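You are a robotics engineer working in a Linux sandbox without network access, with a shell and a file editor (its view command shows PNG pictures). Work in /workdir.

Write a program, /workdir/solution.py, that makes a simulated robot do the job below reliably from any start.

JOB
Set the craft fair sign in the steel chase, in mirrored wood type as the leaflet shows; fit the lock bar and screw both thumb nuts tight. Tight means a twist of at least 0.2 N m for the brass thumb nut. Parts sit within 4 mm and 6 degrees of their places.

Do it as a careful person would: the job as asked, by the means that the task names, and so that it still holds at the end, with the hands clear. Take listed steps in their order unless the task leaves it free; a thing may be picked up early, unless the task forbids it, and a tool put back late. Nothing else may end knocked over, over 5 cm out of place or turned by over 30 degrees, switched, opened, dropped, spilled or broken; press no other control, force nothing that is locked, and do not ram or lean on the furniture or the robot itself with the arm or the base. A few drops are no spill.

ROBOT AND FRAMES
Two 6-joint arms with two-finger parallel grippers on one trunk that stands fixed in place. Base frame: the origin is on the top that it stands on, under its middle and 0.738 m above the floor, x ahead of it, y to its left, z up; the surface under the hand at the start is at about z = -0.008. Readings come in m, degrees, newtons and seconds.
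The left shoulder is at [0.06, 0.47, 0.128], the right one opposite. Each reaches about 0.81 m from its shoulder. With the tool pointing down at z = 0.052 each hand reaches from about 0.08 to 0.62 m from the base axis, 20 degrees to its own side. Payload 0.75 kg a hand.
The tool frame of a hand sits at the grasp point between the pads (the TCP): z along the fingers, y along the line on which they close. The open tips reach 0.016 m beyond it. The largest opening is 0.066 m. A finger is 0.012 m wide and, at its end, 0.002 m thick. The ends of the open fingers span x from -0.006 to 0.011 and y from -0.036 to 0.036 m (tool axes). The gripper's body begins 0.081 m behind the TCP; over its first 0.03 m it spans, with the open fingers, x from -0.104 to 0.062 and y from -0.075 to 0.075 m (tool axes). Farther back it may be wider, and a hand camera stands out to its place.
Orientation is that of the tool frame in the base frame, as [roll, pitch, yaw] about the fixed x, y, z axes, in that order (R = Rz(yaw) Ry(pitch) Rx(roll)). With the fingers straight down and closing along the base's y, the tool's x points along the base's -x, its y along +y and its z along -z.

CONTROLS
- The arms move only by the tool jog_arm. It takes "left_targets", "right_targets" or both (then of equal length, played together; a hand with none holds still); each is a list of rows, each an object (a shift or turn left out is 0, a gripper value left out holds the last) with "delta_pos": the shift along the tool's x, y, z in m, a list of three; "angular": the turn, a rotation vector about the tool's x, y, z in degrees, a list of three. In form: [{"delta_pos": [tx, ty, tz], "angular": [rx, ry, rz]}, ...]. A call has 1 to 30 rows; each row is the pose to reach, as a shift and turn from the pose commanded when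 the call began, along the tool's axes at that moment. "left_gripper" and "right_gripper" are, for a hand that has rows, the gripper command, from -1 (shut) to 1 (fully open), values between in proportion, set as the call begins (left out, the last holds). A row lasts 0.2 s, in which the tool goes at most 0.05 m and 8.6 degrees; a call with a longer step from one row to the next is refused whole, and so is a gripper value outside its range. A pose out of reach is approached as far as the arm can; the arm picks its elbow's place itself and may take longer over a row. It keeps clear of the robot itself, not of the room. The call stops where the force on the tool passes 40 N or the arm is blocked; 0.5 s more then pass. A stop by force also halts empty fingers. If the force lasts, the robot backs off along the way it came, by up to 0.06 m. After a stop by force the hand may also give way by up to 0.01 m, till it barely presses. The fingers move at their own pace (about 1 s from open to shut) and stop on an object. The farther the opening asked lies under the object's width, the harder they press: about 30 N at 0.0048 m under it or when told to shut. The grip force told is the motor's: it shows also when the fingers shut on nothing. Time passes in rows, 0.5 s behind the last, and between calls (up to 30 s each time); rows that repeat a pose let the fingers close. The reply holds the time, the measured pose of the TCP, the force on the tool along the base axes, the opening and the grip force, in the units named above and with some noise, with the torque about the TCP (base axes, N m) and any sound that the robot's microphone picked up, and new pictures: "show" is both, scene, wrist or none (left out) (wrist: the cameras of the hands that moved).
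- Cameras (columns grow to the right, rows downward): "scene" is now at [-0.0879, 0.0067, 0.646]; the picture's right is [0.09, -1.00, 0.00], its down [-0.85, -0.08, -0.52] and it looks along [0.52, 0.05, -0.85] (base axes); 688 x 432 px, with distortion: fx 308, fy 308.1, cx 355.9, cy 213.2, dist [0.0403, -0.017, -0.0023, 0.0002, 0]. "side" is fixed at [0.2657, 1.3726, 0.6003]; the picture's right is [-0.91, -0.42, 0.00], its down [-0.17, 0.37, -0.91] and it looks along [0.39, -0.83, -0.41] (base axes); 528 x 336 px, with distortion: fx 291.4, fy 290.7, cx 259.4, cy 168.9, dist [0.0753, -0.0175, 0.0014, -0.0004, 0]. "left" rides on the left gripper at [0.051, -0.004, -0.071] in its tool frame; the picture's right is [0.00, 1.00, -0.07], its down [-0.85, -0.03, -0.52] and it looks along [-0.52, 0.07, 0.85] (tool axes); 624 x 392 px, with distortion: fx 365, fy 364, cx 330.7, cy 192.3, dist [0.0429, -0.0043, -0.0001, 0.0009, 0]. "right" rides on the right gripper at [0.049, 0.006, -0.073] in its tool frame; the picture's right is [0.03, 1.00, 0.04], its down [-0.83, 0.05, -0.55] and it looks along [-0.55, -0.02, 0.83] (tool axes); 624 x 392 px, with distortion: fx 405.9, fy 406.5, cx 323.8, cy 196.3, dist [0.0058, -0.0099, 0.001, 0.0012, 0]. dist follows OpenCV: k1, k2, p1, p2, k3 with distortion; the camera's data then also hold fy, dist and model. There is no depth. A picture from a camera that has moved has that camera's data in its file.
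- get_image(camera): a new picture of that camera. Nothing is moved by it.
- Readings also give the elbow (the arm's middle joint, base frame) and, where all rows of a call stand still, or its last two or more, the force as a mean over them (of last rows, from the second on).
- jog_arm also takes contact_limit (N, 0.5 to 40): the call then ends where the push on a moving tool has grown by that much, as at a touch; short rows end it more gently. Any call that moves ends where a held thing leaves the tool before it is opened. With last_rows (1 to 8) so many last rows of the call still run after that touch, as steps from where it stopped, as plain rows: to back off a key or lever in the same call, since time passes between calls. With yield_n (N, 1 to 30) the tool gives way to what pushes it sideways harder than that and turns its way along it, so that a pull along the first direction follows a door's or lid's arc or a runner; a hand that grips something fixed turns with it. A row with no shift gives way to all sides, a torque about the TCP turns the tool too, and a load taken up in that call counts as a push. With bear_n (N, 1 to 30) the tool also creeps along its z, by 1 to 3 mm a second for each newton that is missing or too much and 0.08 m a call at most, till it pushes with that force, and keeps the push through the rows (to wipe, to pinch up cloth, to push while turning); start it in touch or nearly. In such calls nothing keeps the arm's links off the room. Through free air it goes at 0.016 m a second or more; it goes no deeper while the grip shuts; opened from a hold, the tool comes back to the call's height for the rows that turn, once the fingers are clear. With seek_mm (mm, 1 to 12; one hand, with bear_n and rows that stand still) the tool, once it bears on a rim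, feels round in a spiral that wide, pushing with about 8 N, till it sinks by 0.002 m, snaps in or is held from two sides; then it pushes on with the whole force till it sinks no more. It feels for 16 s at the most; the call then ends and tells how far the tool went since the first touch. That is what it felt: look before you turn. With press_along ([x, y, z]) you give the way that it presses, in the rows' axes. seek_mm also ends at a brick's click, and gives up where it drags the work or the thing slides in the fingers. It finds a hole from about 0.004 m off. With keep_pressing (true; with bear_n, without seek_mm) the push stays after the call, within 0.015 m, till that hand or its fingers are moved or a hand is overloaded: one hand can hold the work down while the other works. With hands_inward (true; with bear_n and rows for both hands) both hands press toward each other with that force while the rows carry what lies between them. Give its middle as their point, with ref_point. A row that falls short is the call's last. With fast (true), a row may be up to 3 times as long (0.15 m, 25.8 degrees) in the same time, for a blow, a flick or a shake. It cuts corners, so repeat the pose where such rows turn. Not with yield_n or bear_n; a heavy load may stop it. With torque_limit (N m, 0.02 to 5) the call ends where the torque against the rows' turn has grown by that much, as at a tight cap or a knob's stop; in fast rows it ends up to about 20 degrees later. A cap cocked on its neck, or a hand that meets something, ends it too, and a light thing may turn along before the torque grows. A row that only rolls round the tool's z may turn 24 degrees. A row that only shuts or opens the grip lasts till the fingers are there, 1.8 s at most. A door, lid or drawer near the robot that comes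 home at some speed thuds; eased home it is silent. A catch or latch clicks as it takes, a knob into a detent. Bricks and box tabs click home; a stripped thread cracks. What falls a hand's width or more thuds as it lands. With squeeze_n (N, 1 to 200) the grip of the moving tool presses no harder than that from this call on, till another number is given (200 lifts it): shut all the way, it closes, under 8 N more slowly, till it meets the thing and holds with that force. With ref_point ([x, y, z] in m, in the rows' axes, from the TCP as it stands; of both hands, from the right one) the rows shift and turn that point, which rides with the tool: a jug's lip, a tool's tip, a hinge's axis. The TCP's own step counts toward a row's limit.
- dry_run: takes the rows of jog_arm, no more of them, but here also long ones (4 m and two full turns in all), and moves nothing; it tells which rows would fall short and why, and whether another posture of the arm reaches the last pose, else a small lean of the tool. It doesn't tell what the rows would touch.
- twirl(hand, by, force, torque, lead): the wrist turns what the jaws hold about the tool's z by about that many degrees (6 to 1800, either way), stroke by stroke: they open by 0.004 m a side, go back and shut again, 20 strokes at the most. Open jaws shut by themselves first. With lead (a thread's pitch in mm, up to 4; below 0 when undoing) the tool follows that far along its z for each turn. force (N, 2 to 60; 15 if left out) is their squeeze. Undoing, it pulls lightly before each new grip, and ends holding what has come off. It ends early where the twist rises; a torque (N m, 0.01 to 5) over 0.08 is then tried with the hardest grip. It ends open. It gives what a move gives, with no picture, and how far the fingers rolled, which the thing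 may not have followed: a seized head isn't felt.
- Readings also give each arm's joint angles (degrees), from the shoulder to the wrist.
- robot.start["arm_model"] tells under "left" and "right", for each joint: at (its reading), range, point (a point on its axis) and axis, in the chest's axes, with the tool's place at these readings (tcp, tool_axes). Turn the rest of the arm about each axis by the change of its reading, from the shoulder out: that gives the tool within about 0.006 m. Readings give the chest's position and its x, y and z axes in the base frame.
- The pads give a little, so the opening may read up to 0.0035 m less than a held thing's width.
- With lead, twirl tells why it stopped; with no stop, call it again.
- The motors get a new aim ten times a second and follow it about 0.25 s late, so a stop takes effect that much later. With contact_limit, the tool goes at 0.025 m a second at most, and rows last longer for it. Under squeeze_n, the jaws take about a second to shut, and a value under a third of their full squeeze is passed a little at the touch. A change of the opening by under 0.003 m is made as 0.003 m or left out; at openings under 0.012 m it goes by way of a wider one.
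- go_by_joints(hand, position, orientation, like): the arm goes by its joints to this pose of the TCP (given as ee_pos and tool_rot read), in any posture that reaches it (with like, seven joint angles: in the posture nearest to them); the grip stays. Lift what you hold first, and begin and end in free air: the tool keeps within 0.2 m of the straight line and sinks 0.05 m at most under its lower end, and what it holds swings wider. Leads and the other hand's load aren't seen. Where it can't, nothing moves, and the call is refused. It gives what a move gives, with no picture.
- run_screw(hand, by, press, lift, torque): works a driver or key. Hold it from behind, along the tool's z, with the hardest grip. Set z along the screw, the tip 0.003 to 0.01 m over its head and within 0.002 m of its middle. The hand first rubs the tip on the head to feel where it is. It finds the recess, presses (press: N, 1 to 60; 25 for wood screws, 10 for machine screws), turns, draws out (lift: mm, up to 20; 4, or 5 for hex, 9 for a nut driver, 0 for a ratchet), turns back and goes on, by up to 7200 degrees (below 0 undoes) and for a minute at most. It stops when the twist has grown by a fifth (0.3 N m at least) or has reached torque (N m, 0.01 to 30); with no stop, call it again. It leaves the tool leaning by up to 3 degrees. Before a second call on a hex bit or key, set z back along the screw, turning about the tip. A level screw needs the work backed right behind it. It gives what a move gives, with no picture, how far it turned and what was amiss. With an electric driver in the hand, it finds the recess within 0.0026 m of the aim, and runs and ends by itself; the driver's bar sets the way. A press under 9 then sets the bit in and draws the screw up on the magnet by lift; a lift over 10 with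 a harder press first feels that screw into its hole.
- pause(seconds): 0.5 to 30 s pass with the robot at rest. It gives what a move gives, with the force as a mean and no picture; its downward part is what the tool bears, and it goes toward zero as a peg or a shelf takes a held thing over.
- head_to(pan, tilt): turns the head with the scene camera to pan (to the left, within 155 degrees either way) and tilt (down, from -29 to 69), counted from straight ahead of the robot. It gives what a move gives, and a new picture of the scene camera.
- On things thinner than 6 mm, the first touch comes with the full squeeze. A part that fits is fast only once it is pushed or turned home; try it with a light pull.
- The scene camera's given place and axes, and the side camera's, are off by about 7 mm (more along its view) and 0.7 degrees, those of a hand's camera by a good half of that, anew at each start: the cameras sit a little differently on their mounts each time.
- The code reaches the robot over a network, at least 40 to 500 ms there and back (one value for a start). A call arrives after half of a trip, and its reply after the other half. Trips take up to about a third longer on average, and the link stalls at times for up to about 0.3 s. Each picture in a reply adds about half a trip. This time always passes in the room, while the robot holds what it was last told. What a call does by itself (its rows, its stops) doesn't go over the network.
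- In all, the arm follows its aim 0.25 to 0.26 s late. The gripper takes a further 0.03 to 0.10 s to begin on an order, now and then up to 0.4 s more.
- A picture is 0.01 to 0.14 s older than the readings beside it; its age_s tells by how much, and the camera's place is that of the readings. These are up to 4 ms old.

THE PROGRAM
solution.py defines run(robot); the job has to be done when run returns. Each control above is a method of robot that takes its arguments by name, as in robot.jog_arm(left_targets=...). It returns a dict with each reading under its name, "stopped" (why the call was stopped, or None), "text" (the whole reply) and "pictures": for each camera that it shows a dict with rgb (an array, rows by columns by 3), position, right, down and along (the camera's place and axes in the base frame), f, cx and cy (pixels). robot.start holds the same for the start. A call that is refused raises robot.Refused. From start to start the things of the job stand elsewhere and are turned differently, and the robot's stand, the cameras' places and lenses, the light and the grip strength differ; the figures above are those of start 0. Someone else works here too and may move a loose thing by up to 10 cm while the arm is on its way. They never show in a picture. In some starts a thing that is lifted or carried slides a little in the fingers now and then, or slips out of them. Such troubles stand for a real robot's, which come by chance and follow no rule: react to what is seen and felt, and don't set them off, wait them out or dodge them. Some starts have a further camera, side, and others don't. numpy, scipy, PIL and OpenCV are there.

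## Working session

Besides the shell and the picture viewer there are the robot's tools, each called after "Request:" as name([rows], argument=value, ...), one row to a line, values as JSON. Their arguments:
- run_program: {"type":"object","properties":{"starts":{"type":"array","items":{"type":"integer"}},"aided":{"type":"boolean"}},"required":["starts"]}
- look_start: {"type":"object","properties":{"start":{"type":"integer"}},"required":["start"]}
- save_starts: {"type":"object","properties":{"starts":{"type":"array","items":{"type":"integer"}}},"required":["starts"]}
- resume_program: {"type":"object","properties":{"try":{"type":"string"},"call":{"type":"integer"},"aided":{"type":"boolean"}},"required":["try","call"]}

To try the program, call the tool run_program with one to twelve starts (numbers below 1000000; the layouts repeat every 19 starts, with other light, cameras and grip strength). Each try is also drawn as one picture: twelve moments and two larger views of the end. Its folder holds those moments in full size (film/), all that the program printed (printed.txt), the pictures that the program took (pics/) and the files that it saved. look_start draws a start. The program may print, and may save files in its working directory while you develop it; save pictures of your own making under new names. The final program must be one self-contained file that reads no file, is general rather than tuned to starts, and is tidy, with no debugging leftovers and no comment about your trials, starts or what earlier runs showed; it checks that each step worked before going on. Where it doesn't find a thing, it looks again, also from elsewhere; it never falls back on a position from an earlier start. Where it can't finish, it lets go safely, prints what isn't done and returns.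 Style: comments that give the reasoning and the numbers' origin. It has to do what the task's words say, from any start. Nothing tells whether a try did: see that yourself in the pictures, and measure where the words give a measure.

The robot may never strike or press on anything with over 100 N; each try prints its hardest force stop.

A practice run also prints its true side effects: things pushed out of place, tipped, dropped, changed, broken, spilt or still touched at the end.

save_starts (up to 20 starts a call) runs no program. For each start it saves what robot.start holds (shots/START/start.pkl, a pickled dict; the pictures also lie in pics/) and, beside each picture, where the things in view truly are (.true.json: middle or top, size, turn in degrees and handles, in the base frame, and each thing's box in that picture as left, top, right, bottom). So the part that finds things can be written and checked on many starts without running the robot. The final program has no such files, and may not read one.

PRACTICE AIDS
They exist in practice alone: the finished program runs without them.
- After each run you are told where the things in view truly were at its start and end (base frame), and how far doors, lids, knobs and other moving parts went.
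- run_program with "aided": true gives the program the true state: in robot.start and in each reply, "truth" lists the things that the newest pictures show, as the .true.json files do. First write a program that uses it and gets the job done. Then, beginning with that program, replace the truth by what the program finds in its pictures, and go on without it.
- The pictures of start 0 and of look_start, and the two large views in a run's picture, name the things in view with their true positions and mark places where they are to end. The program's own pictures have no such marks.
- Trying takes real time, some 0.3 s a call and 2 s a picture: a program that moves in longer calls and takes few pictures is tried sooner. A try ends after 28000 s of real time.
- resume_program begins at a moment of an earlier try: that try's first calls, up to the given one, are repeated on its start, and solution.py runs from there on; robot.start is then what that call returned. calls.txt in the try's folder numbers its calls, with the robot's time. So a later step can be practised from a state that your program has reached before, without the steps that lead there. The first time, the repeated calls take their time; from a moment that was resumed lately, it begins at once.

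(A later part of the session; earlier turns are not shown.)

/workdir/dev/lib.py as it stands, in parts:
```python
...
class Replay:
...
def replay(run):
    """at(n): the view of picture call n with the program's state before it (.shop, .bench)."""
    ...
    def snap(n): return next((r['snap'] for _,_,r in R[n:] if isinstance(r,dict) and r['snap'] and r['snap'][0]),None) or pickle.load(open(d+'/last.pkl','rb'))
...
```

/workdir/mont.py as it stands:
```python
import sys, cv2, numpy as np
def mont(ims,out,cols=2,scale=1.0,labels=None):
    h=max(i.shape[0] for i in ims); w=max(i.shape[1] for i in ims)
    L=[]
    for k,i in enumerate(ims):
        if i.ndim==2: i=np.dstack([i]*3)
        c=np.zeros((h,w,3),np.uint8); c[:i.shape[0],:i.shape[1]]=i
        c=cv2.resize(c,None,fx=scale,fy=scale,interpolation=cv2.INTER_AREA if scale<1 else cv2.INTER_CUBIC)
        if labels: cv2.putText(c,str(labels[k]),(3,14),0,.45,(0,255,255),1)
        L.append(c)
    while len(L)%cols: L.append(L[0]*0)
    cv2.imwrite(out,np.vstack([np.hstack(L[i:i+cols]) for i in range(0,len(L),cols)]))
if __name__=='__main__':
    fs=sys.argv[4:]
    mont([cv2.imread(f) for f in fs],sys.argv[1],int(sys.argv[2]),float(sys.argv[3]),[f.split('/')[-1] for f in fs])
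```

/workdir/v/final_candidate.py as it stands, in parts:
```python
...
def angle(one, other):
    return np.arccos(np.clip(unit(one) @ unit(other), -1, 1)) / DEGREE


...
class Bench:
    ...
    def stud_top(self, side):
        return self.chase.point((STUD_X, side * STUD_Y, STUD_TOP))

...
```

```bash
cd /workdir && cat src/55_find.py; cat dev/lib.py; cat dev/rec.py
```

```text
# ------------------------------------------------------------------------------------------------
# Finding the parts
# ------------------------------------------------------------------------------------------------

# The bench as a map of 2 mm cells: the board and a margin as wide as a part may be moved.
CELL = 2
BENCH = np.stack(np.meshgrid(*(np.arange(-half - 130, half + 130, CELL) for half in BOARD), [0.0], indexing="ij"),
                 axis=-1)[:, :, 0]
ON_BOARD = (abs(BENCH[..., :2]) < BLUE_FACE).all(axis=2)


def from_above(view, image, height):
    """An image as a map of the bench at a height, and where it is seen at under 55 degrees."""
    cells = BENCH + height * Z
    pixels = view.project(cells)
    return pick(image, pixels), (pick(view.free, pixels) > 0) & (unit(view.eye - cells)[..., 2] > 0.57)


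def colour_map(views, height, test):
    """The cells of which most views show a tint (green and blue over red) that passes the test."""
    votes = np.zeros(BENCH.shape[:2])
    for view in views:
        tint, seen = from_above(view, view.tint, height)
        votes += seen * np.where(test(tint[..., 0], tint[..., 1]), 1, -0.9)
    return votes > 0


def patches(cells):
    """The connected patches of a map, each as its cells' places, the largest first."""
    count, labels = cv2.connectedComponents(cv2.morphologyEx(cells.astype(np.uint8), cv2.MORPH_OPEN, disc(3)))
    return sorted((BENCH[labels == label] for label in range(1, count)), key=len, reverse=True)


def long_pose(patch):
    """The middle of a long patch with y along it, to the left, and its length."""
    corners = cv2.boxPoints(cv2.minAreaRect(patch[:, :2].astype(np.float32)))
    along = max(corners[1] - corners[0], corners[2] - corners[1], key=norm)
    along = along * np.copysign(1, along[1])
    return shift(*corners.mean(axis=0), 0) @ turn(Z, np.arctan2(-along[0], along[1]) / DEGREE), norm(along)


def ground(point):
    return 0 if (abs(point[:2]) < BOARD).all() else TABLE


def slid(part, views, freedom, least):
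    """A long part refitted from places along it, as its sides fit even where its ends don't.

    Gives None if it doesn't come to the least support.
    """
    guesses = [replace(part, pose=part.pose @ shift(0, along, 0)) for along in range(-60, 61, 10) if part]
    found = [fit(guess, views, freedom, (5, 3, 2, 1, 1)) for guess in guesses]
    return best(other for other in filter(None, [part, *found]) if other.support > least)


def find_chase(views):
    """The chase. With type in it, only its rail and end blocks show as steel, 14 mm off its middle."""
    steel = colour_map(views, 13, lambda green, blue: (abs(blue) < BLUE) & (abs(green) < 0.15))
    found = []
    for narrowest in (11, 5):
        broad = cv2.morphologyEx((steel & ON_BOARD).astype(np.uint8), cv2.MORPH_OPEN, disc(narrowest))
        for patch in patches(broad)[:1]:
            pose, length = long_pose(patch)
            scale = np.clip(length / (2 * CHASE_HALF[1]), 0.95, 1.07)
            for way, aside in itertools.product((0, 180), (0, -14)):
                guess = Part(CHASE, pose @ turn(Z, way) @ shift(aside, 0, 0), scale)
                found.append(fit(guess, views, RESIZED, (10, 7, 4, 2, 1, 1)))
    return slid(best(found), views, RESIZED, 0.4)


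def find_bar(views, scale):
    """The bar, flat or on its edge. It is the reddest wood, but glare can pale a stretch of it."""
    on_edge = shift(-scale * BAR_TOP / 2, 0, scale * BAR_HALF[0]) @ turn(Y, 90)
    found = []
    for limit in (-0.42, -0.35, -0.28):
        red = colour_map(views, 7, lambda green, blue: (green < limit) & (blue < limit))
        for patch in patches(cv2.morphologyEx(red.astype(np.uint8), cv2.MORPH_CLOSE, np.ones((1, 21)))):
            pose, length = long_pose(patch)
            if not 250 < length < 450 or len(patch) * CELL**2 > 45 * length:
                continue
            # The first fit is to the redness alone, where shadows make no edges.
            tinted = [view.showing(400 * np.clip(view.tint[..., [0, 0, 0]] - limit, -0.1, 0.1)) for view in views]
            # One end of the patch or the other is an end of the bar.
            places = [pose @ shift(0, end * (length / 2 - scale * BAR_HALF[1]), ground(pose[:3, 3])) for end in (1, -1)]
            # A bar that has tipped off the board has its top turned away from it.
            away = turn(Z, 180 * (pose[:3, 0] @ pose[:3, 3] < 0))
            for lie, freedom in ((np.eye(4), LYING), (away @ on_edge, ON_SIDE)):
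                rough = [fit(Part(BAR, place @ lie, scale), tinted, freedom, (9, 6, 4, 2)) for place in places]
                found += [fit(part, views, freedom, (2, 1, 1)) for part in rough]
        if found and best(found).support > 0.6:
            break
    bar = best(found)
    return slid(bar, views, ON_SIDE if bar and bar.lean > 45 else LYING, 0.3)


def brass_spots(view):
    """Brass has less blue to its green than any wood; how much less depends on the camera."""
    tint, seen = from_above(view, view.tint, NUT_TOP)
    spots = []
    for limit in (-1.5, -1.2, -0.9, -0.7, -0.5):
        for patch in patches(seen & (tint[..., 1] - tint[..., 0] < limit) & (tint[..., 0] > -0.5)):
            spot = patch.mean(axis=0)
            if 200 < len(patch) * CELL**2 < 1000 and norm(patch - spot, axis=1).max() < 23:
                spots += [spot] * all(norm(spot - other) > 3 for other in spots)
    return [spot + NUT_TOP * Z for spot in spots]


def nuts_in(view, scale):
    """The nuts that a picture may show: on either end or on the rim, on the bench or on the chase."""
    lies = [(np.eye(4), LYING), (turn(X, 180), LYING)]
    lies += [(turn(Z, yaw) @ turn(Y, 90), ON_SIDE) for yaw in range(0, 360, 30)]
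    found = []
    for spot, height, (lie, freedom) in itertools.product(brass_spots(view), (0, 18, 28), lies):
        nut = Part(NUT, lie, scale)
        knurl = nut.point((BOSS_TOP + NUT_TOP) / 2 * Z)
        place = view.hit(view.project(spot), ground(spot) + height + knurl[2] - nut.body()[:, 2].min())
        found.append((fit(replace(nut, pose=moved(lie, place - knurl)), [view], freedom), LOOSE if height else freedom))
    return [(nut, freedom) for nut, freedom in found if nut.support > 0.5]


def find_nuts(views, scale):
    """The nuts that all pictures of their spots bear out."""
    merits = {}
    for nut, freedom in itertools.chain(*(nuts_in(view, scale) for view in views)):
        showing = nut.showing(views)
        nut = fit(nut, showing, freedom)
        # On an end a nut's outline is the plainest, so it has to fit better. Most likely it is on the bench.
        merit = nut.support - 0.1 * (abs(nut.lean - 90) > 70)
        if merit > (0.52 if len(showing) > 1 else 0.65):
            merits[nut] = merit + 0.08 * (freedom != LOOSE)
    return distinct(merits, 20, merits.get)


class GlyphBank:
    """Small pictures of each sign at each turn and slant, as seen along the line of sight."""

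    SIZE, STEP, SLIDE = 30, 1.5, 6

    def __init__(self):
        slants = [(0, 0), *((30, a) for a in range(0, 180, 45)), *((48, a) for a in range(0, 180, 30))]
        fine = self._plane(3 * self.SIZE, self.STEP / 3)
        self.entries, faces, prints = [], [], []
        for shape, (slant, way) in itertools.product(BLOCKS.values(), slants):
            for yaw in range(0, 360 // len(shape.ways), 15):
                axes = (turn(Z, way) @ turn(X, slant) @ turn(Z, yaw - way))[:3, :3]
                points = fine @ np.linalg.inv(axes[:2, :2]).T
                self.entries.append((shape, axes))
                faces.append(self._shrunk((abs(points) < shape.high[:2]).all(axis=2)) > 0.7)
                prints.append(-self._shrunk(shape.inked(points)))
        self.faces = np.array(faces, np.float32)
        self.areas = self.faces.sum(axis=1)
        prints = self.faces * (prints - ((self.faces * prints).sum(axis=1) / self.areas)[:, None])
        self.prints = unit(prints).astype(np.float32)

    @staticmethod
    def _plane(count, step):
        return np.stack(np.meshgrid(*2 * [step * (np.arange(count) - (count - 1) / 2)]), axis=-1)

    @staticmethod
    def _shrunk(image):
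        return cv2.GaussianBlur(image.astype(np.float32), (0, 0), 1.6)[1::3, 1::3].ravel()

    def guesses(self, view, spot, scale):
        """The blocks whose sign best correlates with the picture round a spot."""
        toward = unit(view.eye - spot)
        right = unit(np.cross(toward, view.camera[:3, 1]))
        sight = np.c_[right, np.cross(toward, right), toward]
        plane = spot + self._plane(3 * (self.SIZE + 2 * self.SLIDE), scale * self.STEP / 3) @ sight[:, :2].T
        # In green the red flower is as dark as the ink.
        patch = cv2.blur(pick(view.rgb, view.project(plane))[..., 1], (3, 3))[1::3, 1::3]
        windows = np.lib.stride_tricks.sliding_window_view(patch - patch.mean(), (self.SIZE, self.SIZE))
        windows = windows.reshape(-1, self.SIZE**2)
        spread = windows**2 @ self.faces.T - (windows @ self.faces.T) ** 2 / self.areas
        match = windows @ self.prints.T / np.sqrt(np.maximum(spread, 0) + 25 * self.areas)
        slides = self._plane(2 * self.SLIDE + 1, scale * self.STEP).reshape(-1, 2) @ sight[:, :2].T
        peaks = match.max(axis=0)
        tried = []
        for index in np.argsort(-peaks)[:40]:
            shape, axes = self.entries[index]
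            if peaks[index] < max(0.6, peaks.max() - 0.12) or shape in tried:
                continue
            tried.append(shape)
            face = spot + slides[match[:, index].argmax()]
            # Most blocks lie level; if not, a slant toward the camera and one away from it look alike.
            up, mirror = unit(np.cross(Z, np.cross(sight @ axes[:, 1], toward))), np.diag([1, 1, -1])
            level = frame(np.c_[np.cross(up, Z), up, Z], view.hit(view.project(face), ground(face) + scale * 21))
            for pose, freedom in ((level, UPRIGHT), (frame(sight @ axes, face), LOOSE),
                                  (frame(sight @ mirror @ axes @ mirror, face), LOOSE)):
                # The flower repeats every 60 degrees, but its block does not.
                for yaw in (0, 60, 120) if shape.sign == "*" else (0,):
                    guess = Part(shape, pose @ shift(0, 0, -scale * 21) @ turn(Z, yaw), scale)
                    yield fit(guess, [view], freedom, (5, 3, 2))


@functools.cache
def glyph_bank():
    return GlyphBank()


def likeness(block, view):
    """The correlation of the picture with the ink and the wood that the block would show."""
    shape = block.shape
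    eye = carry(inverse(block.pose), view.eye) / block.scale - BLOCK_TOP * Z
    if unit(eye)[2] < 0.35:
        return 0
    face = lattice(shape.high * (-1, -1, 1) + (1, 1, 0), shape.high - (1, 1, 0), 1.2)
    wall = eye / eye[2] * (BLOCK_TOP - BLOCK_WOOD)
    ink = np.mean([np.max([shape.inked(face + near + k * wall) for k in (0, 0.5, 1)], axis=0)
                   for near in 0.6 * np.array([X, Y, -X, -Y])], axis=0)
    shown = view.shows(block.point(face))
    if shown.mean() < 0.7:
        return 0
    red, green, blue = view.at(view.rgb, block.point(face[shown])).T
    wood = ink[shown] < 0.5
    # The wood is warm in colour and some three times as bright as the ink.
    if wood.all() or not wood.any() or blue[wood].mean() > 0.85 * red[wood].mean():
        return 0
    if green[wood].mean() < 1.35 * green[~wood].mean():
        return 0
    # Shade on the wood and gloss on the ink are cut off.
    green = np.log(np.clip(green, np.median(green[~wood]), np.median(green[wood])) + 5)
    return -np.cov(ink[shown], green)[0, 1] / np.sqrt(ink[shown].var() * (green.var() + 0.002))


def levelled(part, view):
    """The part refitted as lying level, if it nearly does so on the table, the board or the chase.

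    The bar may do so on its edge; a picture then tells little of its height.
    """
    on_edge = part.shape is BAR and part.lean > 45
    up = part.pose[:3, 0] * np.sign(part.pose[2, 0]) if on_edge else part.pose[:3, 2]
    rise = np.ptp(part.body() @ up)
    top = part.middle + up * rise / 2 if on_edge else part.face
    height = ground(top) if on_edge else min(TABLE, 0, part.scale * PLATE_TOP, key=lambda z: abs(z + rise - top[2]))
    off = 0 if on_edge else abs(height + rise - top[2])
    if angle(up, Z) > 12 or off > 6:
        return part
    pose = shift(*view.hit(view.project(top), height + rise)) @ aligned(np.eye(4), up, Z) @ shift(*-top) @ part.pose
    level = fit(replace(part, pose=pose), [view], ON_SIDE if on_edge else LYING, (2, 1, 0.7))
    # Nothing here is thin enough to prop a part up by a mm or two, so that much is the fit's error.
    nearly = angle(up, Z) < 5 and off < 3
    return level if level.support > part.support - (0.25 if nearly else 0.06) else part


def block_at(view, spot, scale):
    """The block whose sign the picture shows round a spot, if any."""
    found = [fit(guess, [view], LOOSE, (2, 1, 0.7)) for guess in glyph_bank().guesses(view, spot, scale)]
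    scores = [likeness(block, view) for block in found]
    # Any dark strip looks somewhat like an I, so that letter has to match better.
    ranks = {block: score + block.support - block.lean / 1000 for block, score in zip(found, scores)
             if min(score - 0.84, block.support - 0.58) > 0.08 * (block.shape.sign == "I")}
    return max(ranks, key=ranks.get, default=None)


def seen_again(part, view):
    """The part measured anew in a close picture; None if it isn't within about a centimetre."""
    legible, found = part.legible(view), []
    for offset in (0 * X, *np.vstack([4 * np.eye(3), -4 * np.eye(3), 8 * np.eye(3), -8 * np.eye(3)])):
        guess = replace(part, pose=part.pose @ shift(*offset))
        guess = fit(fit(guess, [view], STEADY, (4, 3)), [view], LOOSE if legible else STEADY, (2, 1.5, 1, 0.7))
        # In the hand's shadow a sign matches less well, which a good outline makes up for.
        if guess.support > 0.6 and (not legible or likeness(guess, view) + guess.support > 1.25):
            found.append(guess)
            if guess.support > 0.78:
                break
    return best(found)


def seen_in_line(block, view):
    """A block measured anew as standing on the chase's plate, if it does."""
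    pose = aligned(block.pose, block.pose[:3, 2], Z)
    pose[2, 3] = block.scale * PLATE_TOP
    found = best(fit(replace(block, pose=pose @ shift(along, 0, 0), packed=True), [view]) for along in (0, 3, -3))
    return found if found.support > 0.65 and likeness(found, view) > 0.85 else None


def seen_on_stud(nut, top, view):
    """A nut measured anew as sitting on a stud, if it does. That tells its height far better."""
    guesses = (replace(nut, pose=shift(*top) @ shift(0, 0, -depth)) for depth in (4, 8, 11))
    found = best(fit(guess, [view], ON_STUD) for guess in guesses)
    return found if found.support > 0.55 else None


def blocks_in(view, scale):
    """The blocks whose sign a picture shows.

    They are sought where there is much ink: strokes up to 12 mm wide that lack the warm colour of
    what is on both sides of them, or a spot that is redder than all round it.
    """
    warmth = np.maximum(cv2.blur(view.rgb[..., 0] - view.rgb[..., 2], (2, 2)), 0)
    around = cv2.morphologyEx(warmth, cv2.MORPH_CLOSE, disc(2 * round(6 * view.focal[0] / view.eye[2]) + 3))
    strokes = (around > 15) & (warmth < 0.35 * around) & (view.tint[..., 1] < BLUE + 0.1)
    layers, seen = from_above(view, np.dstack([strokes, view.tint]), 16)
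    red = (cv2.morphologyEx(layers[..., 1], cv2.MORPH_BLACKHAT, disc(17)) > 0.3) & (layers[..., 1] < -0.5)
    ink = cv2.GaussianBlur((layers[..., 0] + 0.5 * red) * seen, (0, 0), 4.5)
    peaks = (ink == cv2.dilate(ink, disc(11))) & (ink > 0.055)
    found = [block_at(view, spot + 16 * Z, scale) for spot in BENCH[peaks & seen]]
    return [levelled(block, view) for block in distinct(filter(None, found), 10)]


def readings(block, views):
    """The block's likeness in each view that has its whole sign in plain sight."""
    return [likeness(block, view) for view in views
            if block.legible(view) and view.shows(block.point(block.shape.rim + BLOCK_WOOD * Z)).mean() > 0.9]


def find_blocks(views, scale):
    """The blocks that one picture shows and the others bear out."""
    merits = {}
    for block in itertools.chain(*(blocks_in(view, scale) for view in views)):
        showing = block.showing(views)
        block = fit(block, showing, LOOSE if block.lean > 1 else LYING)
        merit = sum(score - 0.35 for score in readings(block, showing))
        if merit > 0.45 and block.support > 0.5 and -4 < block.body()[:, 2].min() - TABLE < 50:
            merits[block] = merit + 0.2 * (block.lean < 1)
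    return distinct(merits, 14, merits.get)


def oblongs(views, size):
    """The level poses at which the bench best shows the rim of a box's top, with how well it does."""
    ground_map = np.where((abs(BENCH[..., :2]) < BOARD).all(axis=2, keepdims=True), 0, TABLE)
    slopes, count = 0, 0.5
    for view in views:
        # In the mean of the views only those edges stay sharp that are truly at this height.
        light, seen = from_above(view, np.log(cv2.GaussianBlur(view.rgb, (0, 0), 1.2) + 10), ground_map + size[2])
        seen = cv2.erode(seen.astype(np.uint8), disc(3))[..., None]
        slopes, count = slopes + seen * np.array(np.gradient(light, axis=(0, 1))), count + seen
    slopes = (slopes / count).astype(np.float32)
    yaws, scores = range(0, 180, 12), []
    for yaw in yaws:
        axes, sides = turn(Z, yaw)[:2, :2], []
        cells = lattice((-24, -24), (24, 24), CELL).reshape(25, 25, 2) @ axes
        for across, along in ((0, 1), (1, 0)):
            step, drift = (norm(np.tensordot(axes[:, k], slopes, 1), axis=2) for k in (across, along))
            edge = np.clip((step - drift) / 0.1, 0, 1).astype(np.float32)
            for side in (0.5, -0.5):
                line = np.maximum(CELL - abs(cells[..., across] - side * size[across]), 0)
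                line *= abs(cells[..., along]) < size[along] / 2 - CELL
                sides.append(cv2.filter2D(edge, -1, line / line.sum()))
        scores.append(np.prod(np.add(sides, 0.15), axis=0))
    score = np.max(scores, axis=0)
    peaks = (score == cv2.dilate(score, disc(9))) & (score > 0.08)
    return [(value, shift(*spot[:2], ground(spot)) @ turn(Z, yaws[index]))
            for value, spot, index in zip(score[peaks], BENCH[peaks], np.argmax(scores, axis=0)[peaks])]


def inkiness(block, views):
    """Over 0 if the views show ink where the block has its sign, under 0 if they show bare wood."""
    face = block.point(lattice(block.shape.high * (-0.7, -0.7, 1.05), block.shape.high * (0.7, 0.7, 1.05), 2))
    votes = []
    for view in views:
        wood = view.at(view.rgb, block.middle * (1, 1, 0) + block.body()[:, 2].max() * Z)[0]
        red, green, blue = view.at(view.rgb, face).T + 4
        # Shade darkens the wood but keeps it warm; black ink is grey, and red ink has little green.
        ink = (green < 0.4 * wood[1]) & ((blue > 0.7 * red) | (green < 0.4 * red))
        votes.append(max(0, unit(view.eye - block.face) @ block.pose[:3, 2]) * (ink.mean() - 0.2))
    return sum(votes)


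def find_unread(views, shape, scale, vacant):
    """A block that lies on a side, an end or its face, on one of the spots that vacant allows."""
    found = []
    for lie, freedom in ((turn(Y, 90), ON_SIDE), (turn(X, 90), ON_END), (turn(X, 180), LYING)):
        size = scale * abs(lie[:3, :3]) @ (shape.high - shape.low)
        size[2] = scale * abs(lie[2, :3]) @ (shape.width, BLOCK_LENGTH, BLOCK_TOP)
        poses = [pose for _, pose in sorted(oblongs(views, size), key=lambda peak: -peak[0]) if vacant(pose[:3, 3])]
        for pose in poses[:4]:
            wood_middle = pose @ shift(0, 0, size[2] - scale * abs(lie[2, :3]) @ (shape.high - shape.low) / 2)
            for way in (0, 180):
                guess = wood_middle @ turn(Z, way) @ lie @ shift(0, 0, -scale * BLOCK_WOOD / 2)
                block = Part(shape, guess, scale, unread=True)
                showing = block.showing(views)
                if len(showing) > 1:
                    block = fit(block, showing, freedom)
                    if block.support > 0.45: note('  unread', block.middle.round(), block.pose[:3, 2], block.support, inkiness(block, showing), len(showing))  #DEV
                    if block.support > 0.55:
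                        found.append((block.support + 0.05 * np.tanh(3 * inkiness(block, showing)), block))
    return max(found, key=lambda entry: entry[0], default=(0, None))[1]
import glob,pickle,time,sys,os
sys.path.insert(0,'/workdir')
for _f in sorted(glob.glob('/workdir/src/*.py')): exec(compile(open(_f).read(),_f,'exec'))
from mont import mont
from lay import things
np.set_printoptions(precision=2,suppress=True,linewidth=200)
SIDES={'left':1,'right':-1}
def rpose(r,h): return frame(Rotation.from_euler('xyz',r[h+'_tool_rot'],degrees=True).as_matrix(),1000*np.array(r[h+'_ee_pos']))
def truth_board(s):
    for k in (s%19,s%19+19,s%19+38):
        b=[t for t in things(k) if 'board' in t['name']]
        if b: b=b[0];return shift(*np.array([*b['centre'][:2],b['foot_top_z'][1]])*1000)@turn(Z,b['yaw']+90)
def oldviews(run,tags=('survey',)):
    st,log=pickle.load(open(f'/workdir/runs/{run}/log.pkl','rb')); out=[];L={}
    for h in SIDES:
        V=[]
        for l in log:
            if l['h']==h and l['r'].get('pictures') and h in l['r']['pictures'] and l['tag'] in set(tags)|{'survey'}:
                v=View(l['r']['pictures'][h],rpose(l['r'],h),1000*l['r'][h+'_width'],1);v.tag=l['tag'];v.h=h;v.truth=l['r'].get('truth',[]);V.append(v)
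        L[h]=Locator(Linkage(SIDES[h])); assert L[h].calibrate([v for v in V if v.tag=='survey'])
        for v in V:
            if v.tag!='survey': v.ok=L[h].locate(v)
        out+=V
    return out,L
def sixfmt(d): return np.round(np.r_[d[:3],d[3:6]/DEGREE],2)
def draw(v,P=(),k=1,gain=1.3,col=(0,0,255),im=None):
    if im is None: im=cv2.resize(np.clip(v.rgb*gain,0,255).astype(np.uint8)[...,::-1],None,fx=k,fy=k,interpolation=cv2.INTER_CUBIC)
    if len(P):
        for u in (v.project(np.array(P,float))+.5)*k:
            if 0<=u[0]<im.shape[1] and 0<=u[1]<im.shape[0]: im[int(u[1]),int(u[0])]=col
    return im
def crop(v,im,P,r,k=1):
    u=v.project(np.array(P,float))*k; return cv2.getRectSubPix(im,(2*r,2*r),(int(u[0])+.5,int(u[1])+.5))
OLD=[('005_start0',0),('005_start2',2),('005_start5',5),('008_start6',6),('008_start7',7),('008_start10',10),('008_start12',12),('008_start15',15),('008_start16',16)]
def yawof(p): return np.degrees(np.arctan2(p.pose[1,0],p.pose[0,0]))
def cached(run):
    f=f'/workdir/v/views_{run}.pkl'
    if not os.path.exists(f):
        V,L=oldviews(run,('tilted','oblique','close'))
        for v in V: v.__dict__.pop('tint',None)
        pickle.dump((V,L),open(f,'wb'))
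    return pickle.load(open(f,'rb'))
def tparts(s,T=None):
    I=inverse(truth_board(s)); b=np.degrees(np.arctan2(I[1,0],I[0,0]))
    return [(t['name'],carry(I,np.array(t['centre'])*1000),t['yaw']+b,t['tilt']) for t in (T or things(s)) if 'yaw' in t]
def six(d): return sixfmt(d)
def note(*a):
    if NOTES: print(*('%.2f'%x if isinstance(x,float) else x for x in a))
NOTES=True
def records(run):
    out=[];f=open(glob.glob(f'/workdir/runs/{run}/rec.pkl')[0],'rb')
    while True:
        try: out.append(pickle.load(f))
        except (EOFError,pickle.UnpicklingError): return out
def decode(r): return {**r,'pictures':{k:{**p,'rgb':cv2.imdecode(p['rgb'],1)} for k,p in r['pictures'].items()}}
class Halt(BaseException): pass
class Replay:
    class Refused(Exception): pass
    def __init__(s,R,stop): s.R=R;s.n=0;s.stop=stop;s.start=decode(R[0][2])
    def __getattr__(s,name):
        def f(**kw):
            s.n+=1
            if s.n>s.stop or s.n>=len(s.R): raise Halt
            n,k,r=s.R[s.n]
            if n!=name or set(k)!=set(kw): print('diverged at',s.n);raise Halt
            if isinstance(r,str): raise s.Refused(r)
            return decode(r)
        return f
_src=open('/workdir/dev/rec.py').read();exec(_src[_src.index('def restore'):_src.index('run=recorded(run)')])
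def replay(run):
    """at(n): the view of picture call n with the program's state before it (.shop, .bench)."""
    d=glob.glob(f'/workdir/runs/{run}')[0];R=records(run)
    def snap(n): return next((r['snap'] for _,_,r in R[n:] if isinstance(r,dict) and r['snap'] and r['snap'][0]),None) or pickle.load(open(d+'/last.pkl','rb'))
    def shop_at(n,k=None):
        shop=Shop(Replay(R,0));shop.rig.reply=R[n][2];restore(shop,snap(k or n));return shop
    def at(n,h=None):
        r=decode(R[n][2]);h=h or list(r['pictures'])[0];i=h=='right';sh=shop_at(n);v=View(r['pictures'][h],rpose(r,h),1000*r[h+'_width'],sh.arms[i].locator.balance)
        v.shop=sh;v.bench=v.shop.bench;v.arm=v.shop.arms[i];v.ok=v.arm.locator.locate(v);v.tool=v.arm.pose;v.h=h;v.n=n;v.truth=r.get('truth',[]);return v
    at.calls=[n for n,(_,_,r) in enumerate(R) if n and isinstance(r,dict) and r['pictures']];at.R=R;at.shop=shop_at;at.snap=snap
    return at
# ---- development only: records every call for offline replay
import pickle as _pickle, traceback as _traceback, time as _time
np.set_printoptions(precision=2,suppress=True,linewidth=200)
_SHOP=[];_init=Shop.__init__
def _i2(s,r): _init(s,r);_SHOP[:]=[s]
Shop.__init__=_i2
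def snapshot(shop):
    return ([(getattr(p.shape,'sign',p.shape.name),p.pose.copy(),p.scale,p.support) for p in shop.bench.parts],
            [(a.locator.state.copy(),copy.copy(a.locator.covariance),a.locator.mount,a.locator.last_reading,a.locator.balance) for a in shop.arms],
            [(a.command,a.in_step,a in shop.parked) for a in shop.arms])
class Recorder:
    def __init__(s,robot):
        s.robot=robot;s.start=robot.start;s.Refused=robot.Refused;s.f=open('rec.pkl','wb');s.n=0;s.put('start',{},robot.start)
    def put(s,name,kw,r):
        if isinstance(r,dict):
            r=dict(r);r['pictures']={k:{**p,'rgb':cv2.imencode('.png',p['rgb'])[1]} for k,p in (r.get('pictures') or {}).items() if k in('left','right')}
            r['snap']=snapshot(_SHOP[0]) if _SHOP else None
        _pickle.dump((name,kw,r),s.f);s.f.flush()
    def __getattr__(s,name):
        def f(**kw):
            s.n+=1
            if s.n>globals().get('CALL_LIMIT',1100): raise _Enough
            try: r=getattr(s.robot,name)(**kw)
            except s.robot.Refused as e: s.put(name,kw,str(e));note('REFUSED',name,str(e)[:200]);raise
            s.put(name,kw,r);s.t=r.get('time',0)
            extra=[l for l in r['text'].split('\n') if not l.startswith(('time','left_','right_','chest','head pan','left joints','right joints','picture','image','stops so far'))]
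            if r.get('stopped') or extra: note('  >',name,' / '.join(extra)[:600] or r['stopped'])
            return r
        return f
class _Enough(BaseException): pass
_REC=[];_LOG=[]
def note(*a):
    _LOG[0].write(f'{_REC[0].n} '+' '.join('%.2f'%x if isinstance(x,float) else str(x) for x in a)+'\n');_LOG[0].flush()
def six(d): return np.round(np.r_[d[:3],d[3:6]/DEGREE],2)
def recorded(main):
    def run(robot):
        _REC[:]=[Recorder(robot)];_LOG[:]=[open('notes.txt','w')];t=_time.time()
        try: main(_REC[0])
        except _Enough: print('call limit')
        except Exception: note(_traceback.format_exc());raise
        finally:
            if _SHOP: _pickle.dump(snapshot(_SHOP[0]),open('last.pkl','wb'))
            note('end: sim',_REC[0].__dict__.get('t'),'real',_time.time()-t,'cpu',_time.process_time())
    return run
def restore(shop,snap,cmds=None):
    b=shop.bench
    for k,pose,sc,su in snap[0]:
        b.parts.append(Part({'chase':CHASE,'lock bar':BAR,'thumb nut':NUT,**BLOCKS}[k],pose.copy(),sc,su))
    for a,l in zip(shop.arms,snap[1]): a.locator.state,a.locator.covariance,a.locator.mount,a.locator.last_reading,a.locator.balance=copy.deepcopy((*l,1)[:5]);a.locator.calibrated=True
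    for a,(c,i,p) in zip(shop.arms,cmds or snap[2]):
        a.command,a.in_step=c,i
        if p: shop.parked.add(a)
run=recorded(run)
```

```bash
cd /workdir && cat > dev/t_nutlost.py <<'E'
exec(open('dev/lib.py').read())
at=replay('049_start190003')
last=None
for n in range(455,625):
    s=at.snap(n)
    d=[(k,p[:3,3].round(1).tolist(),round(angle(p[:3,2],Z)),round(su,2)) for k,p,sc,su in s[0] if k=='thumb nut']
    ch=[p for k,p,sc,su in s[0] if k=='chase'][0]
    if d!=last: print(n,d); last=d
sh=at.shop(606); print(sh.bench.stud_top(1))
print([(t['name'],t['centre'],t['tilt']) for n in (477,607) for t in at.R[n][2].get('truth',[]) if 'nut' in t['name']])
E
python3 dev/t_nutlost.py | cut -c1-220
```

```text
455 [('thumb nut', [115.7, 75.3, -0.0], 0, np.float64(0.79)), ('thumb nut', [-112.2, 255.2, 15.0], 180, np.float64(0.79))]
464 [('thumb nut', [115.7, 75.3, -0.0], 0, np.float64(0.79)), ('thumb nut', [-112.3, 255.0, 15.0], 180, np.float64(0.82))]
466 [('thumb nut', [115.7, 75.3, -0.0], 0, np.float64(0.79)), ('thumb nut', [-110.2, 258.9, 16.8], 178, np.float64(0.82))]
468 [('thumb nut', [115.7, 75.3, -0.0], 0, np.float64(0.79)), ('thumb nut', [-112.6, 254.6, 17.4], 178, np.float64(0.82))]
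471 [('thumb nut', [115.7, 75.3, -0.0], 0, np.float64(0.79))]
480 [('thumb nut', [115.9, 75.3, 0.0], 0, np.float64(0.79))]
483 []
498 [('thumb nut', [-68.4, 162.8, 26.1], 0, np.float64(0.79))]
500 [('thumb nut', [-68.3, 163.0, 26.0], 0, np.float64(0.79))]
502 [('thumb nut', [-68.4, 163.0, 25.6], 0, np.float64(0.79))]
508 [('thumb nut', [-68.3, 163.0, 25.0], 0, np.float64(0.79))]
514 [('thumb nut', [-68.3, 163.0, 24.2], 0, np.float64(0.79))]
522 [('thumb nut', [-68.3, 163.0, 23.4], 0, np.float64(0.79))]
528 [('thumb nut', [-68.3, 163.0, 22.6], 0, np.float64(0.79))]
537 [('thumb nut', [-68.2, 163.0, 21.8], 0, np.float64(0.79))]
546 [('thumb nut', [-68.3, 163.0, 21.0], 0, np.float64(0.79))]
552 [('thumb nut', [-68.2, 163.0, 21.0], 0, np.float64(0.79))]
573 [('thumb nut', [-68.1, 162.9, 21.0], 0, np.float64(0.79))]
608 [('thumb nut', [-68.1, 162.9, 21.0], 0, np.float64(0.79)), ('thumb nut', [-69.0, 161.1, 30.3], 5, np.float64(0.84))]
610 [('thumb nut', [-70.0, 162.3, 23.2], 3, np.float64(0.84))]
613 []
[-68.1  162.98  31.22]
[('brass thumb nut', [0.456, 0.171, 0.018], 0), ('brass thumb nut', [0.258, 0.337, 0.022], 90), ('brass thumb nut', [0.273, 0.26, 0.039], 0), ('brass thumb nut', [0.258, 0.337, 0.022], 90)]
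```

```bash
cd /workdir && cat src/75_type.py src/80_bar.py
```

```text
# ------------------------------------------------------------------------------------------------
# Setting the type
# ------------------------------------------------------------------------------------------------

# A block is taken by its ends, with the fingertips this high up it: in the chase they are then
# 3.4 mm above the rail.
SETTING_GRIP = 13
# A hand stops up to 2 mm off its aim. So a block comes down this far from the rail and from its
# neighbour, and is then pushed as far beyond them; the arm gives by a mm for each newton.
PLAY = 3.5


def setting_move(bench, arms, block, index):
    """The best way to take a block straight to its place in the line, if there is one."""
    if block.lean > 8:
        return None
    moves = []
    for arm, flip, tilt, way in itertools.product(arms, (1, -1), SMALL_TILTS, block.shape.ways):
        tool = tool_at(block.point((SETTING_GRIP + abs(tilt) / 20) * Z), flip * block.pose[:3, 1], tilt)
        moves.append(Move(arm, block, tool, block.scale * BLOCK_LENGTH, bench.place(index) @ turn(Z, way), bench.chase))
    if bench.block_in(index) is block:
        moves = [move for move in moves if apart(block.pose, move.target)[1] < 90]
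    # With the camera over the free end of the line, the block shows better.
    moves.sort(key=lambda move: move.cost + (move.there()[:3, 0] @ bench.chase.pose[:3, 1] > 0))
    line = bench.line
    return next((move for move in moves
                 if move.possible(bench, move.tool, line) and move.possible(bench, move.there(), line)), None)


def over_place(bench, move, *offset):
    """The tool's pose for the block at an offset in the chase's axes, the fingers clear of the rail."""
    tips = carry(move.there(), hand_points(round(move.width))[0])[:, 2].min()
    return move.there(bench.chase.pose[:3, :3] @ offset + max(0, bench.scale * RAIL_TOP + 1.5 - tips - offset[2]) * Z)


def lower_block(shop, move, index):
    """Lowers the held block into the chase; False if it comes down on something."""
    arm, bench = move.arm, shop.bench
    pose = functools.partial(over_place, bench, move)
    neighbour = bench.block_in(index - 1) if index else None
    along = -PLAY + (min(0, bench.off_place(neighbour, index - 1)[1]) if neighbour else 0)
    arm.glide(pose(-PLAY, along, BLOCK_TOP + 5))
    shop.rig.settle({arm: pose(-PLAY, along, BLOCK_TOP + 5)}, 1.2, 3, 3)
    if index == len(LINE) - 1:
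        # The last gap has under 3 mm of play. Still above the end block, the block presses the
        # line together, and then slides down along its neighbour. An arm gives way round its
        # shoulder: the left one would drag the line 2 mm off the rail, so it aims that much nearer.
        height = RAIL_TOP - PLATE_TOP + 3.5
        arm.glide(pose(-PLAY, along, height), pose(2 * (arm.side > 0) - PLAY, PLAY, height), pace=2.5)
        along = 0.5
    arm.glide(pose(-PLAY, along, 2), pace=3)
    note('  low', move.error @ bench.chase.pose[:3, :3])  #DEV
    if gap(pose(-PLAY, along, 2), arm.pose)[2] > 3.5:
        bench.misses.append(move.there())
        return False
    return move.holds


def push_home(shop, move, index):
    """Slides the held block against its neighbour, then against the rail, and sets it down."""
    pose = functools.partial(over_place, shop.bench, move)
    # Pressed together, the line creeps off the rail, so that is done only to close a gap.
    along = 1 if index < len(LINE) - 1 else -1.3
    closing = [pose(-1, PLAY, 1.5)] if along > 0 and move.error @ move.chase.pose[:3, 1] < -2 else []
    move.arm.glide(*closing, pose(PLAY, along, 1.5), pose(PLAY, along, -0.5), pace=2.5)
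    note('  home', move.error @ shop.bench.chase.pose[:3, :3], shop.rig.reply[move.arm.name + '_ft_force'])  #DEV


def snug(bench, index):
    """Whether a place has its block, with no corner in the way of the bar, which has 1.3 mm to spare."""
    block = bench.block_in(index)
    if not block:
        return False
    toward_rail, along, _, degrees = bench.off_place(block, index)
    return abs(toward_rail) + block.shape.width / 2 * degrees * DEGREE < 1.1 and along > -3.5 and degrees < 3


def in_the_way(bench, block, index):
    """What lies where a block has to come down, if anything does."""
    landing = replace(block, pose=moved(bench.place(index), bench.chase.pose[:3, :3] @ (-PLAY, -PLAY, 0)))
    others = (part for part in bench.parts if part not in (bench.chase, block, *bench.line[:index]))
    return next((part for part in others if part.distance(landing.body(6)).min() < 1), None)


def check_place(shop, index, views):
    """Measures the block in a place of the line. If the views don't show it there, it gets a look of its own."""
    bench = shop.bench
    if not bench.note_in_line(index, views) and (view := look_at_place(shop, index)):
        if not bench.note_in_line(index, [view]) and (block := bench.block_in(index)):
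            bench.recheck(block, view)


def look_at_place(shop, index):
    arm = shop.look_at(shop.bench.chase.point(slot(index) + BLOCK_TOP * Z), 190)
    return arm and arm.look()


def set_block(shop, index):
    """Takes the next step toward having a place of the line filled."""
    bench = shop.bench
    shape, place = BLOCKS[LINE[index]], bench.place(index)[:3, 3]

    def loose(_views=()):
        line = bench.line
        return [block for block in bench.of(shape) if block not in line]

    block = standing = bench.block_in(index)
    if not standing:
        # Of two like letters, a dropped one has to be found first: it may lie in the way.
        shop.search(lambda views: len(bench.of(shape)) >= LINE.count(shape.sign) and loose(), shop.last_spot)
        if not loose():
            raise Stuck(f"the {shape.name} was not found")
        block = min(loose(), key=lambda block: norm(block.middle - place))
        if obstacle := in_the_way(bench, block, index):
            note('IN THE WAY', obstacle.shape.name)  #DEV
            obstacle = look_closer(shop, obstacle)
            move = obstacle and approach(shop, obstacle, lambda: staging_move(shop, obstacle, place, lambda *_: True))
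            if move:
                stage(shop, move)
            return
    block = look_closer(shop, block)
    move = block and fetch(shop, block, place, lambda on, part: setting_move(on, shop.arms, part, index))
    if move and (bench.block_in(index) is block or bring(shop, move) and lower_block(shop, move, index)):
        push_home(shop, move, index)
        view = release(shop, move)
        for near, neighbour in enumerate(bench.line):
            if near == index or index - 2 <= near < index and neighbour and readings(neighbour, [view]):
                check_place(shop, near, [view])
        note('  off', index, *[bench.off_place(b, k) for k, b in enumerate(bench.line) if b and index - 2 <= k <= index])  #DEV


def inspect_line(shop):
    """Measures the chase and each block of the line once more; later work may have pushed them."""
    bench = shop.bench
    views = list(filter(None, [look_at_place(shop, index) for index in (1, 4, 8)]))
    bench.refind_chase(views)
    for index in range(len(LINE)):
        check_place(shop, index, views)
    note('inspected', *[b and bench.off_place(b, k) for k, b in enumerate(bench.line)])  #DEV


def set_line(shop):
    """Fills the places in turn and looks the line over. A block that lies face down takes some five steps."""
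    inspected, steps = False, []
    while True:
        index = next((index for index in range(len(LINE)) if not snug(shop.bench, index)), None)
        if index is not None:
            steps.append(index)
            if steps.count(index) > 12:
                raise Stuck(f"the {BLOCKS[LINE[index]].name} would not go into its place")
            set_block(shop, index)
            put_away(shop)
        elif inspected:
            return
        else:
            inspect_line(shop)
        inspected = index is None
# ------------------------------------------------------------------------------------------------
# Fitting the lock bar
# ------------------------------------------------------------------------------------------------

# Each hand takes the bar at one hole, so that its camera sees that hole and the chase round its
# stud. The fingertips are this high up the bar.
BAR_GRIP = 4
# Between the bar and the end blocks there is no room for a finger. So the bar is let go this high
# over the plate, with the studs right through it, and slides down the rest of the way.
BAR_DROP = RAIL_TOP - PLATE_TOP - BAR_GRIP + 2.5


def bar_seat(bench):
    return Part(BAR, bench.in_chase((STUD_X, 0, PLATE_TOP)), bench.scale)


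def bar_end(bar, arm):
    """The bar with its origin at the hole on an arm's side, and y pointing out along it."""
    ends = (bar.pose @ turn(Z, way) @ shift(0, bar.scale * STUD_Y, 0) for way in (0, 180))
    return Part(BAR_END, max(ends, key=lambda end: arm.side * end[1, 3]), bar.scale)


def end_move(bench, arm, end):
    """The best way for a hand to take its end of the bar to its stud, if there is one."""
    seat = bar_end(bar_seat(bench), arm)
    tools = (tool_at(end.point((BAR_GRIP + abs(tilt) / 20) * Z), -end.pose[:3, 0], tilt) for tilt in SMALL_TILTS)
    moves = [Move(arm, end, tool, end.scale * 2 * BAR_HALF[0], seat.pose, bench.chase) for tool in tools]
    moves = [move for move in moves if move.possible(bench, move.tool, bench.of(BAR))
             and move.possible(bench, move.there((BAR_DROP + 1) * Z), bench.of(BAR))]
    return min(moves, key=lambda move: move.cost, default=None)


def bar_moves(bench, arms, bar):
    """A move for each hand, if the bar lies flat and about along the chase, and both can get at it."""
    if bar.lean > 8 or abs(bar.pose[:3, 1] @ bench.chase.pose[:3, 1]) < np.cos(25 * DEGREE):
        return None
    moves = [end_move(bench, arm, bar_end(bar, arm)) for arm in arms]
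    return moves if all(moves) else None


def bar_fitted(bench):
    return any(norm(bar.middle - bar_seat(bench).middle) < 2 for bar in bench.of(BAR))


def approach_bar(shop, moves):
    """Brings both hands over the bar and gives their moves from a close look; None if it is gone."""
    # From their parking places the hands can't cross.
    for arm in shop.arms:
        shop.park(arm)
    for move in moves:
        shop.move(move.arm, move.viewpoint(shop.bench), FULL_OPENING)
    closer = []
    for move in moves:
        view = move.arm.look()
        end = seen_again(move.part, view)
        note('  end', end and six(gap(move.part.pose, end.pose)), end and end.support)  #DEV
        closer.append(end and end_move(shop.bench, move.arm, levelled(end, view)))
    return closer if all(closer) else None


def thread_bar(shop, moves):
    """Carries the gripped bar over the studs and lowers it onto them; False if that fails."""
    rig, rise = shop.rig, shop.bench.scale * (STUD_TOP - PLATE_TOP)
    if not (rig.glide({move.arm: [above(move.tool), move.there((rise + 20) * Z)] for move in moves})
            and all(check_grip(shop, move) for move in moves) and slip_on(shop, moves, rise, 5)):
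        return False
    rig.glide({move.arm: [move.there(BAR_DROP * Z)] for move in moves}, 2)
    note('  down', *[m.error for m in moves])  #DEV
    return all(move.error[2] < BAR_DROP + 4 for move in moves)


def press_end(shop, arm):
    """Presses the bar down 22 mm inside a stud; True if it is there and lies on the plate.

    A picture tells by the colour whether it is there, and the shut fingers feel its height.
    """
    end = bar_end(bar_seat(shop.bench), arm)
    tool = tool_at(end.point((-2, -22, BAR_TOP)), -end.pose[:3, 0], 0)
    shop.travel(arm, above(tool), FULL_OPENING)
    view = arm.look()
    top, across = end.point(lattice((-7, -20, BAR_TOP), (7, 12, BAR_TOP), 3)), shop.bench.chase.pose[:3, 0]
    wood, steel = (np.median(view.at(view.tint, points)[:, 1]) for points in (top, top + 24 * across))
    note('  bar colour', float(wood), float(steel), view.shows(top).mean())  #DEV
    # Even in glare, blue over red is lower on the bar than on the end block beside it by some 0.6.
    if wood > steel - 0.2:
        return False
    shop.rig.grip([arm], 0)
    # In stages, so as not to lean on a bar that lies on top of the studs.
    for aim in (15, 6, -3):
        arm.glide(moved(tool, aim * Z), pace=3)
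        if (height := gap(tool, arm.pose)[2]) > aim + 6:
            break
    note('  bar felt', aim, height, six(gap(tool, arm.pose))[:2])  #DEV
    arm.glide(above(tool))
    shop.rig.grip([arm], FULL_OPENING)
    return height < 3


def seat_bar(shop):
    """Takes the bar in as fitted if both its ends are found down on the studs; True if they are."""
    bench = shop.bench
    if all(press_end(shop, arm) for arm in shop.arms):
        bench.parts = [part for part in bench.parts if part.shape is not BAR] + [bar_seat(bench)]
    return bar_fitted(bench)


def fit_bar(shop):
    """Takes the next step toward having the bar on the studs."""
    bench = shop.bench
    if not bench.of(BAR):
        bench.parts += filter(None, [shop.search(lambda views: find_bar(views, bench.scale), shop.last_spot)])
    bar = best(bench.of(BAR))
    # After a try that seemed to fail it may be on the studs after all.
    if (not bar or norm((bar.middle - bar_seat(bench).middle)[:2]) < 15) and seat_bar(shop):
        return
    if not bar:
        raise Stuck("the lock bar was not found")

    def both_hands(on, part):
        return bar_moves(on, shop.arms, part)

    if not (moves := both_hands(bench, bar)):
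        if move := approach(shop, bar, lambda: staging_move(shop, bar, bar_seat(bench).middle, both_hands)):
            stage(shop, move)
        return
    moves = approach_bar(shop, moves)
    bench.strike(bar)
    if moves and take(shop, *moves) and thread_bar(shop, moves):
        let_go(shop, *moves)
        seat_bar(shop)
```

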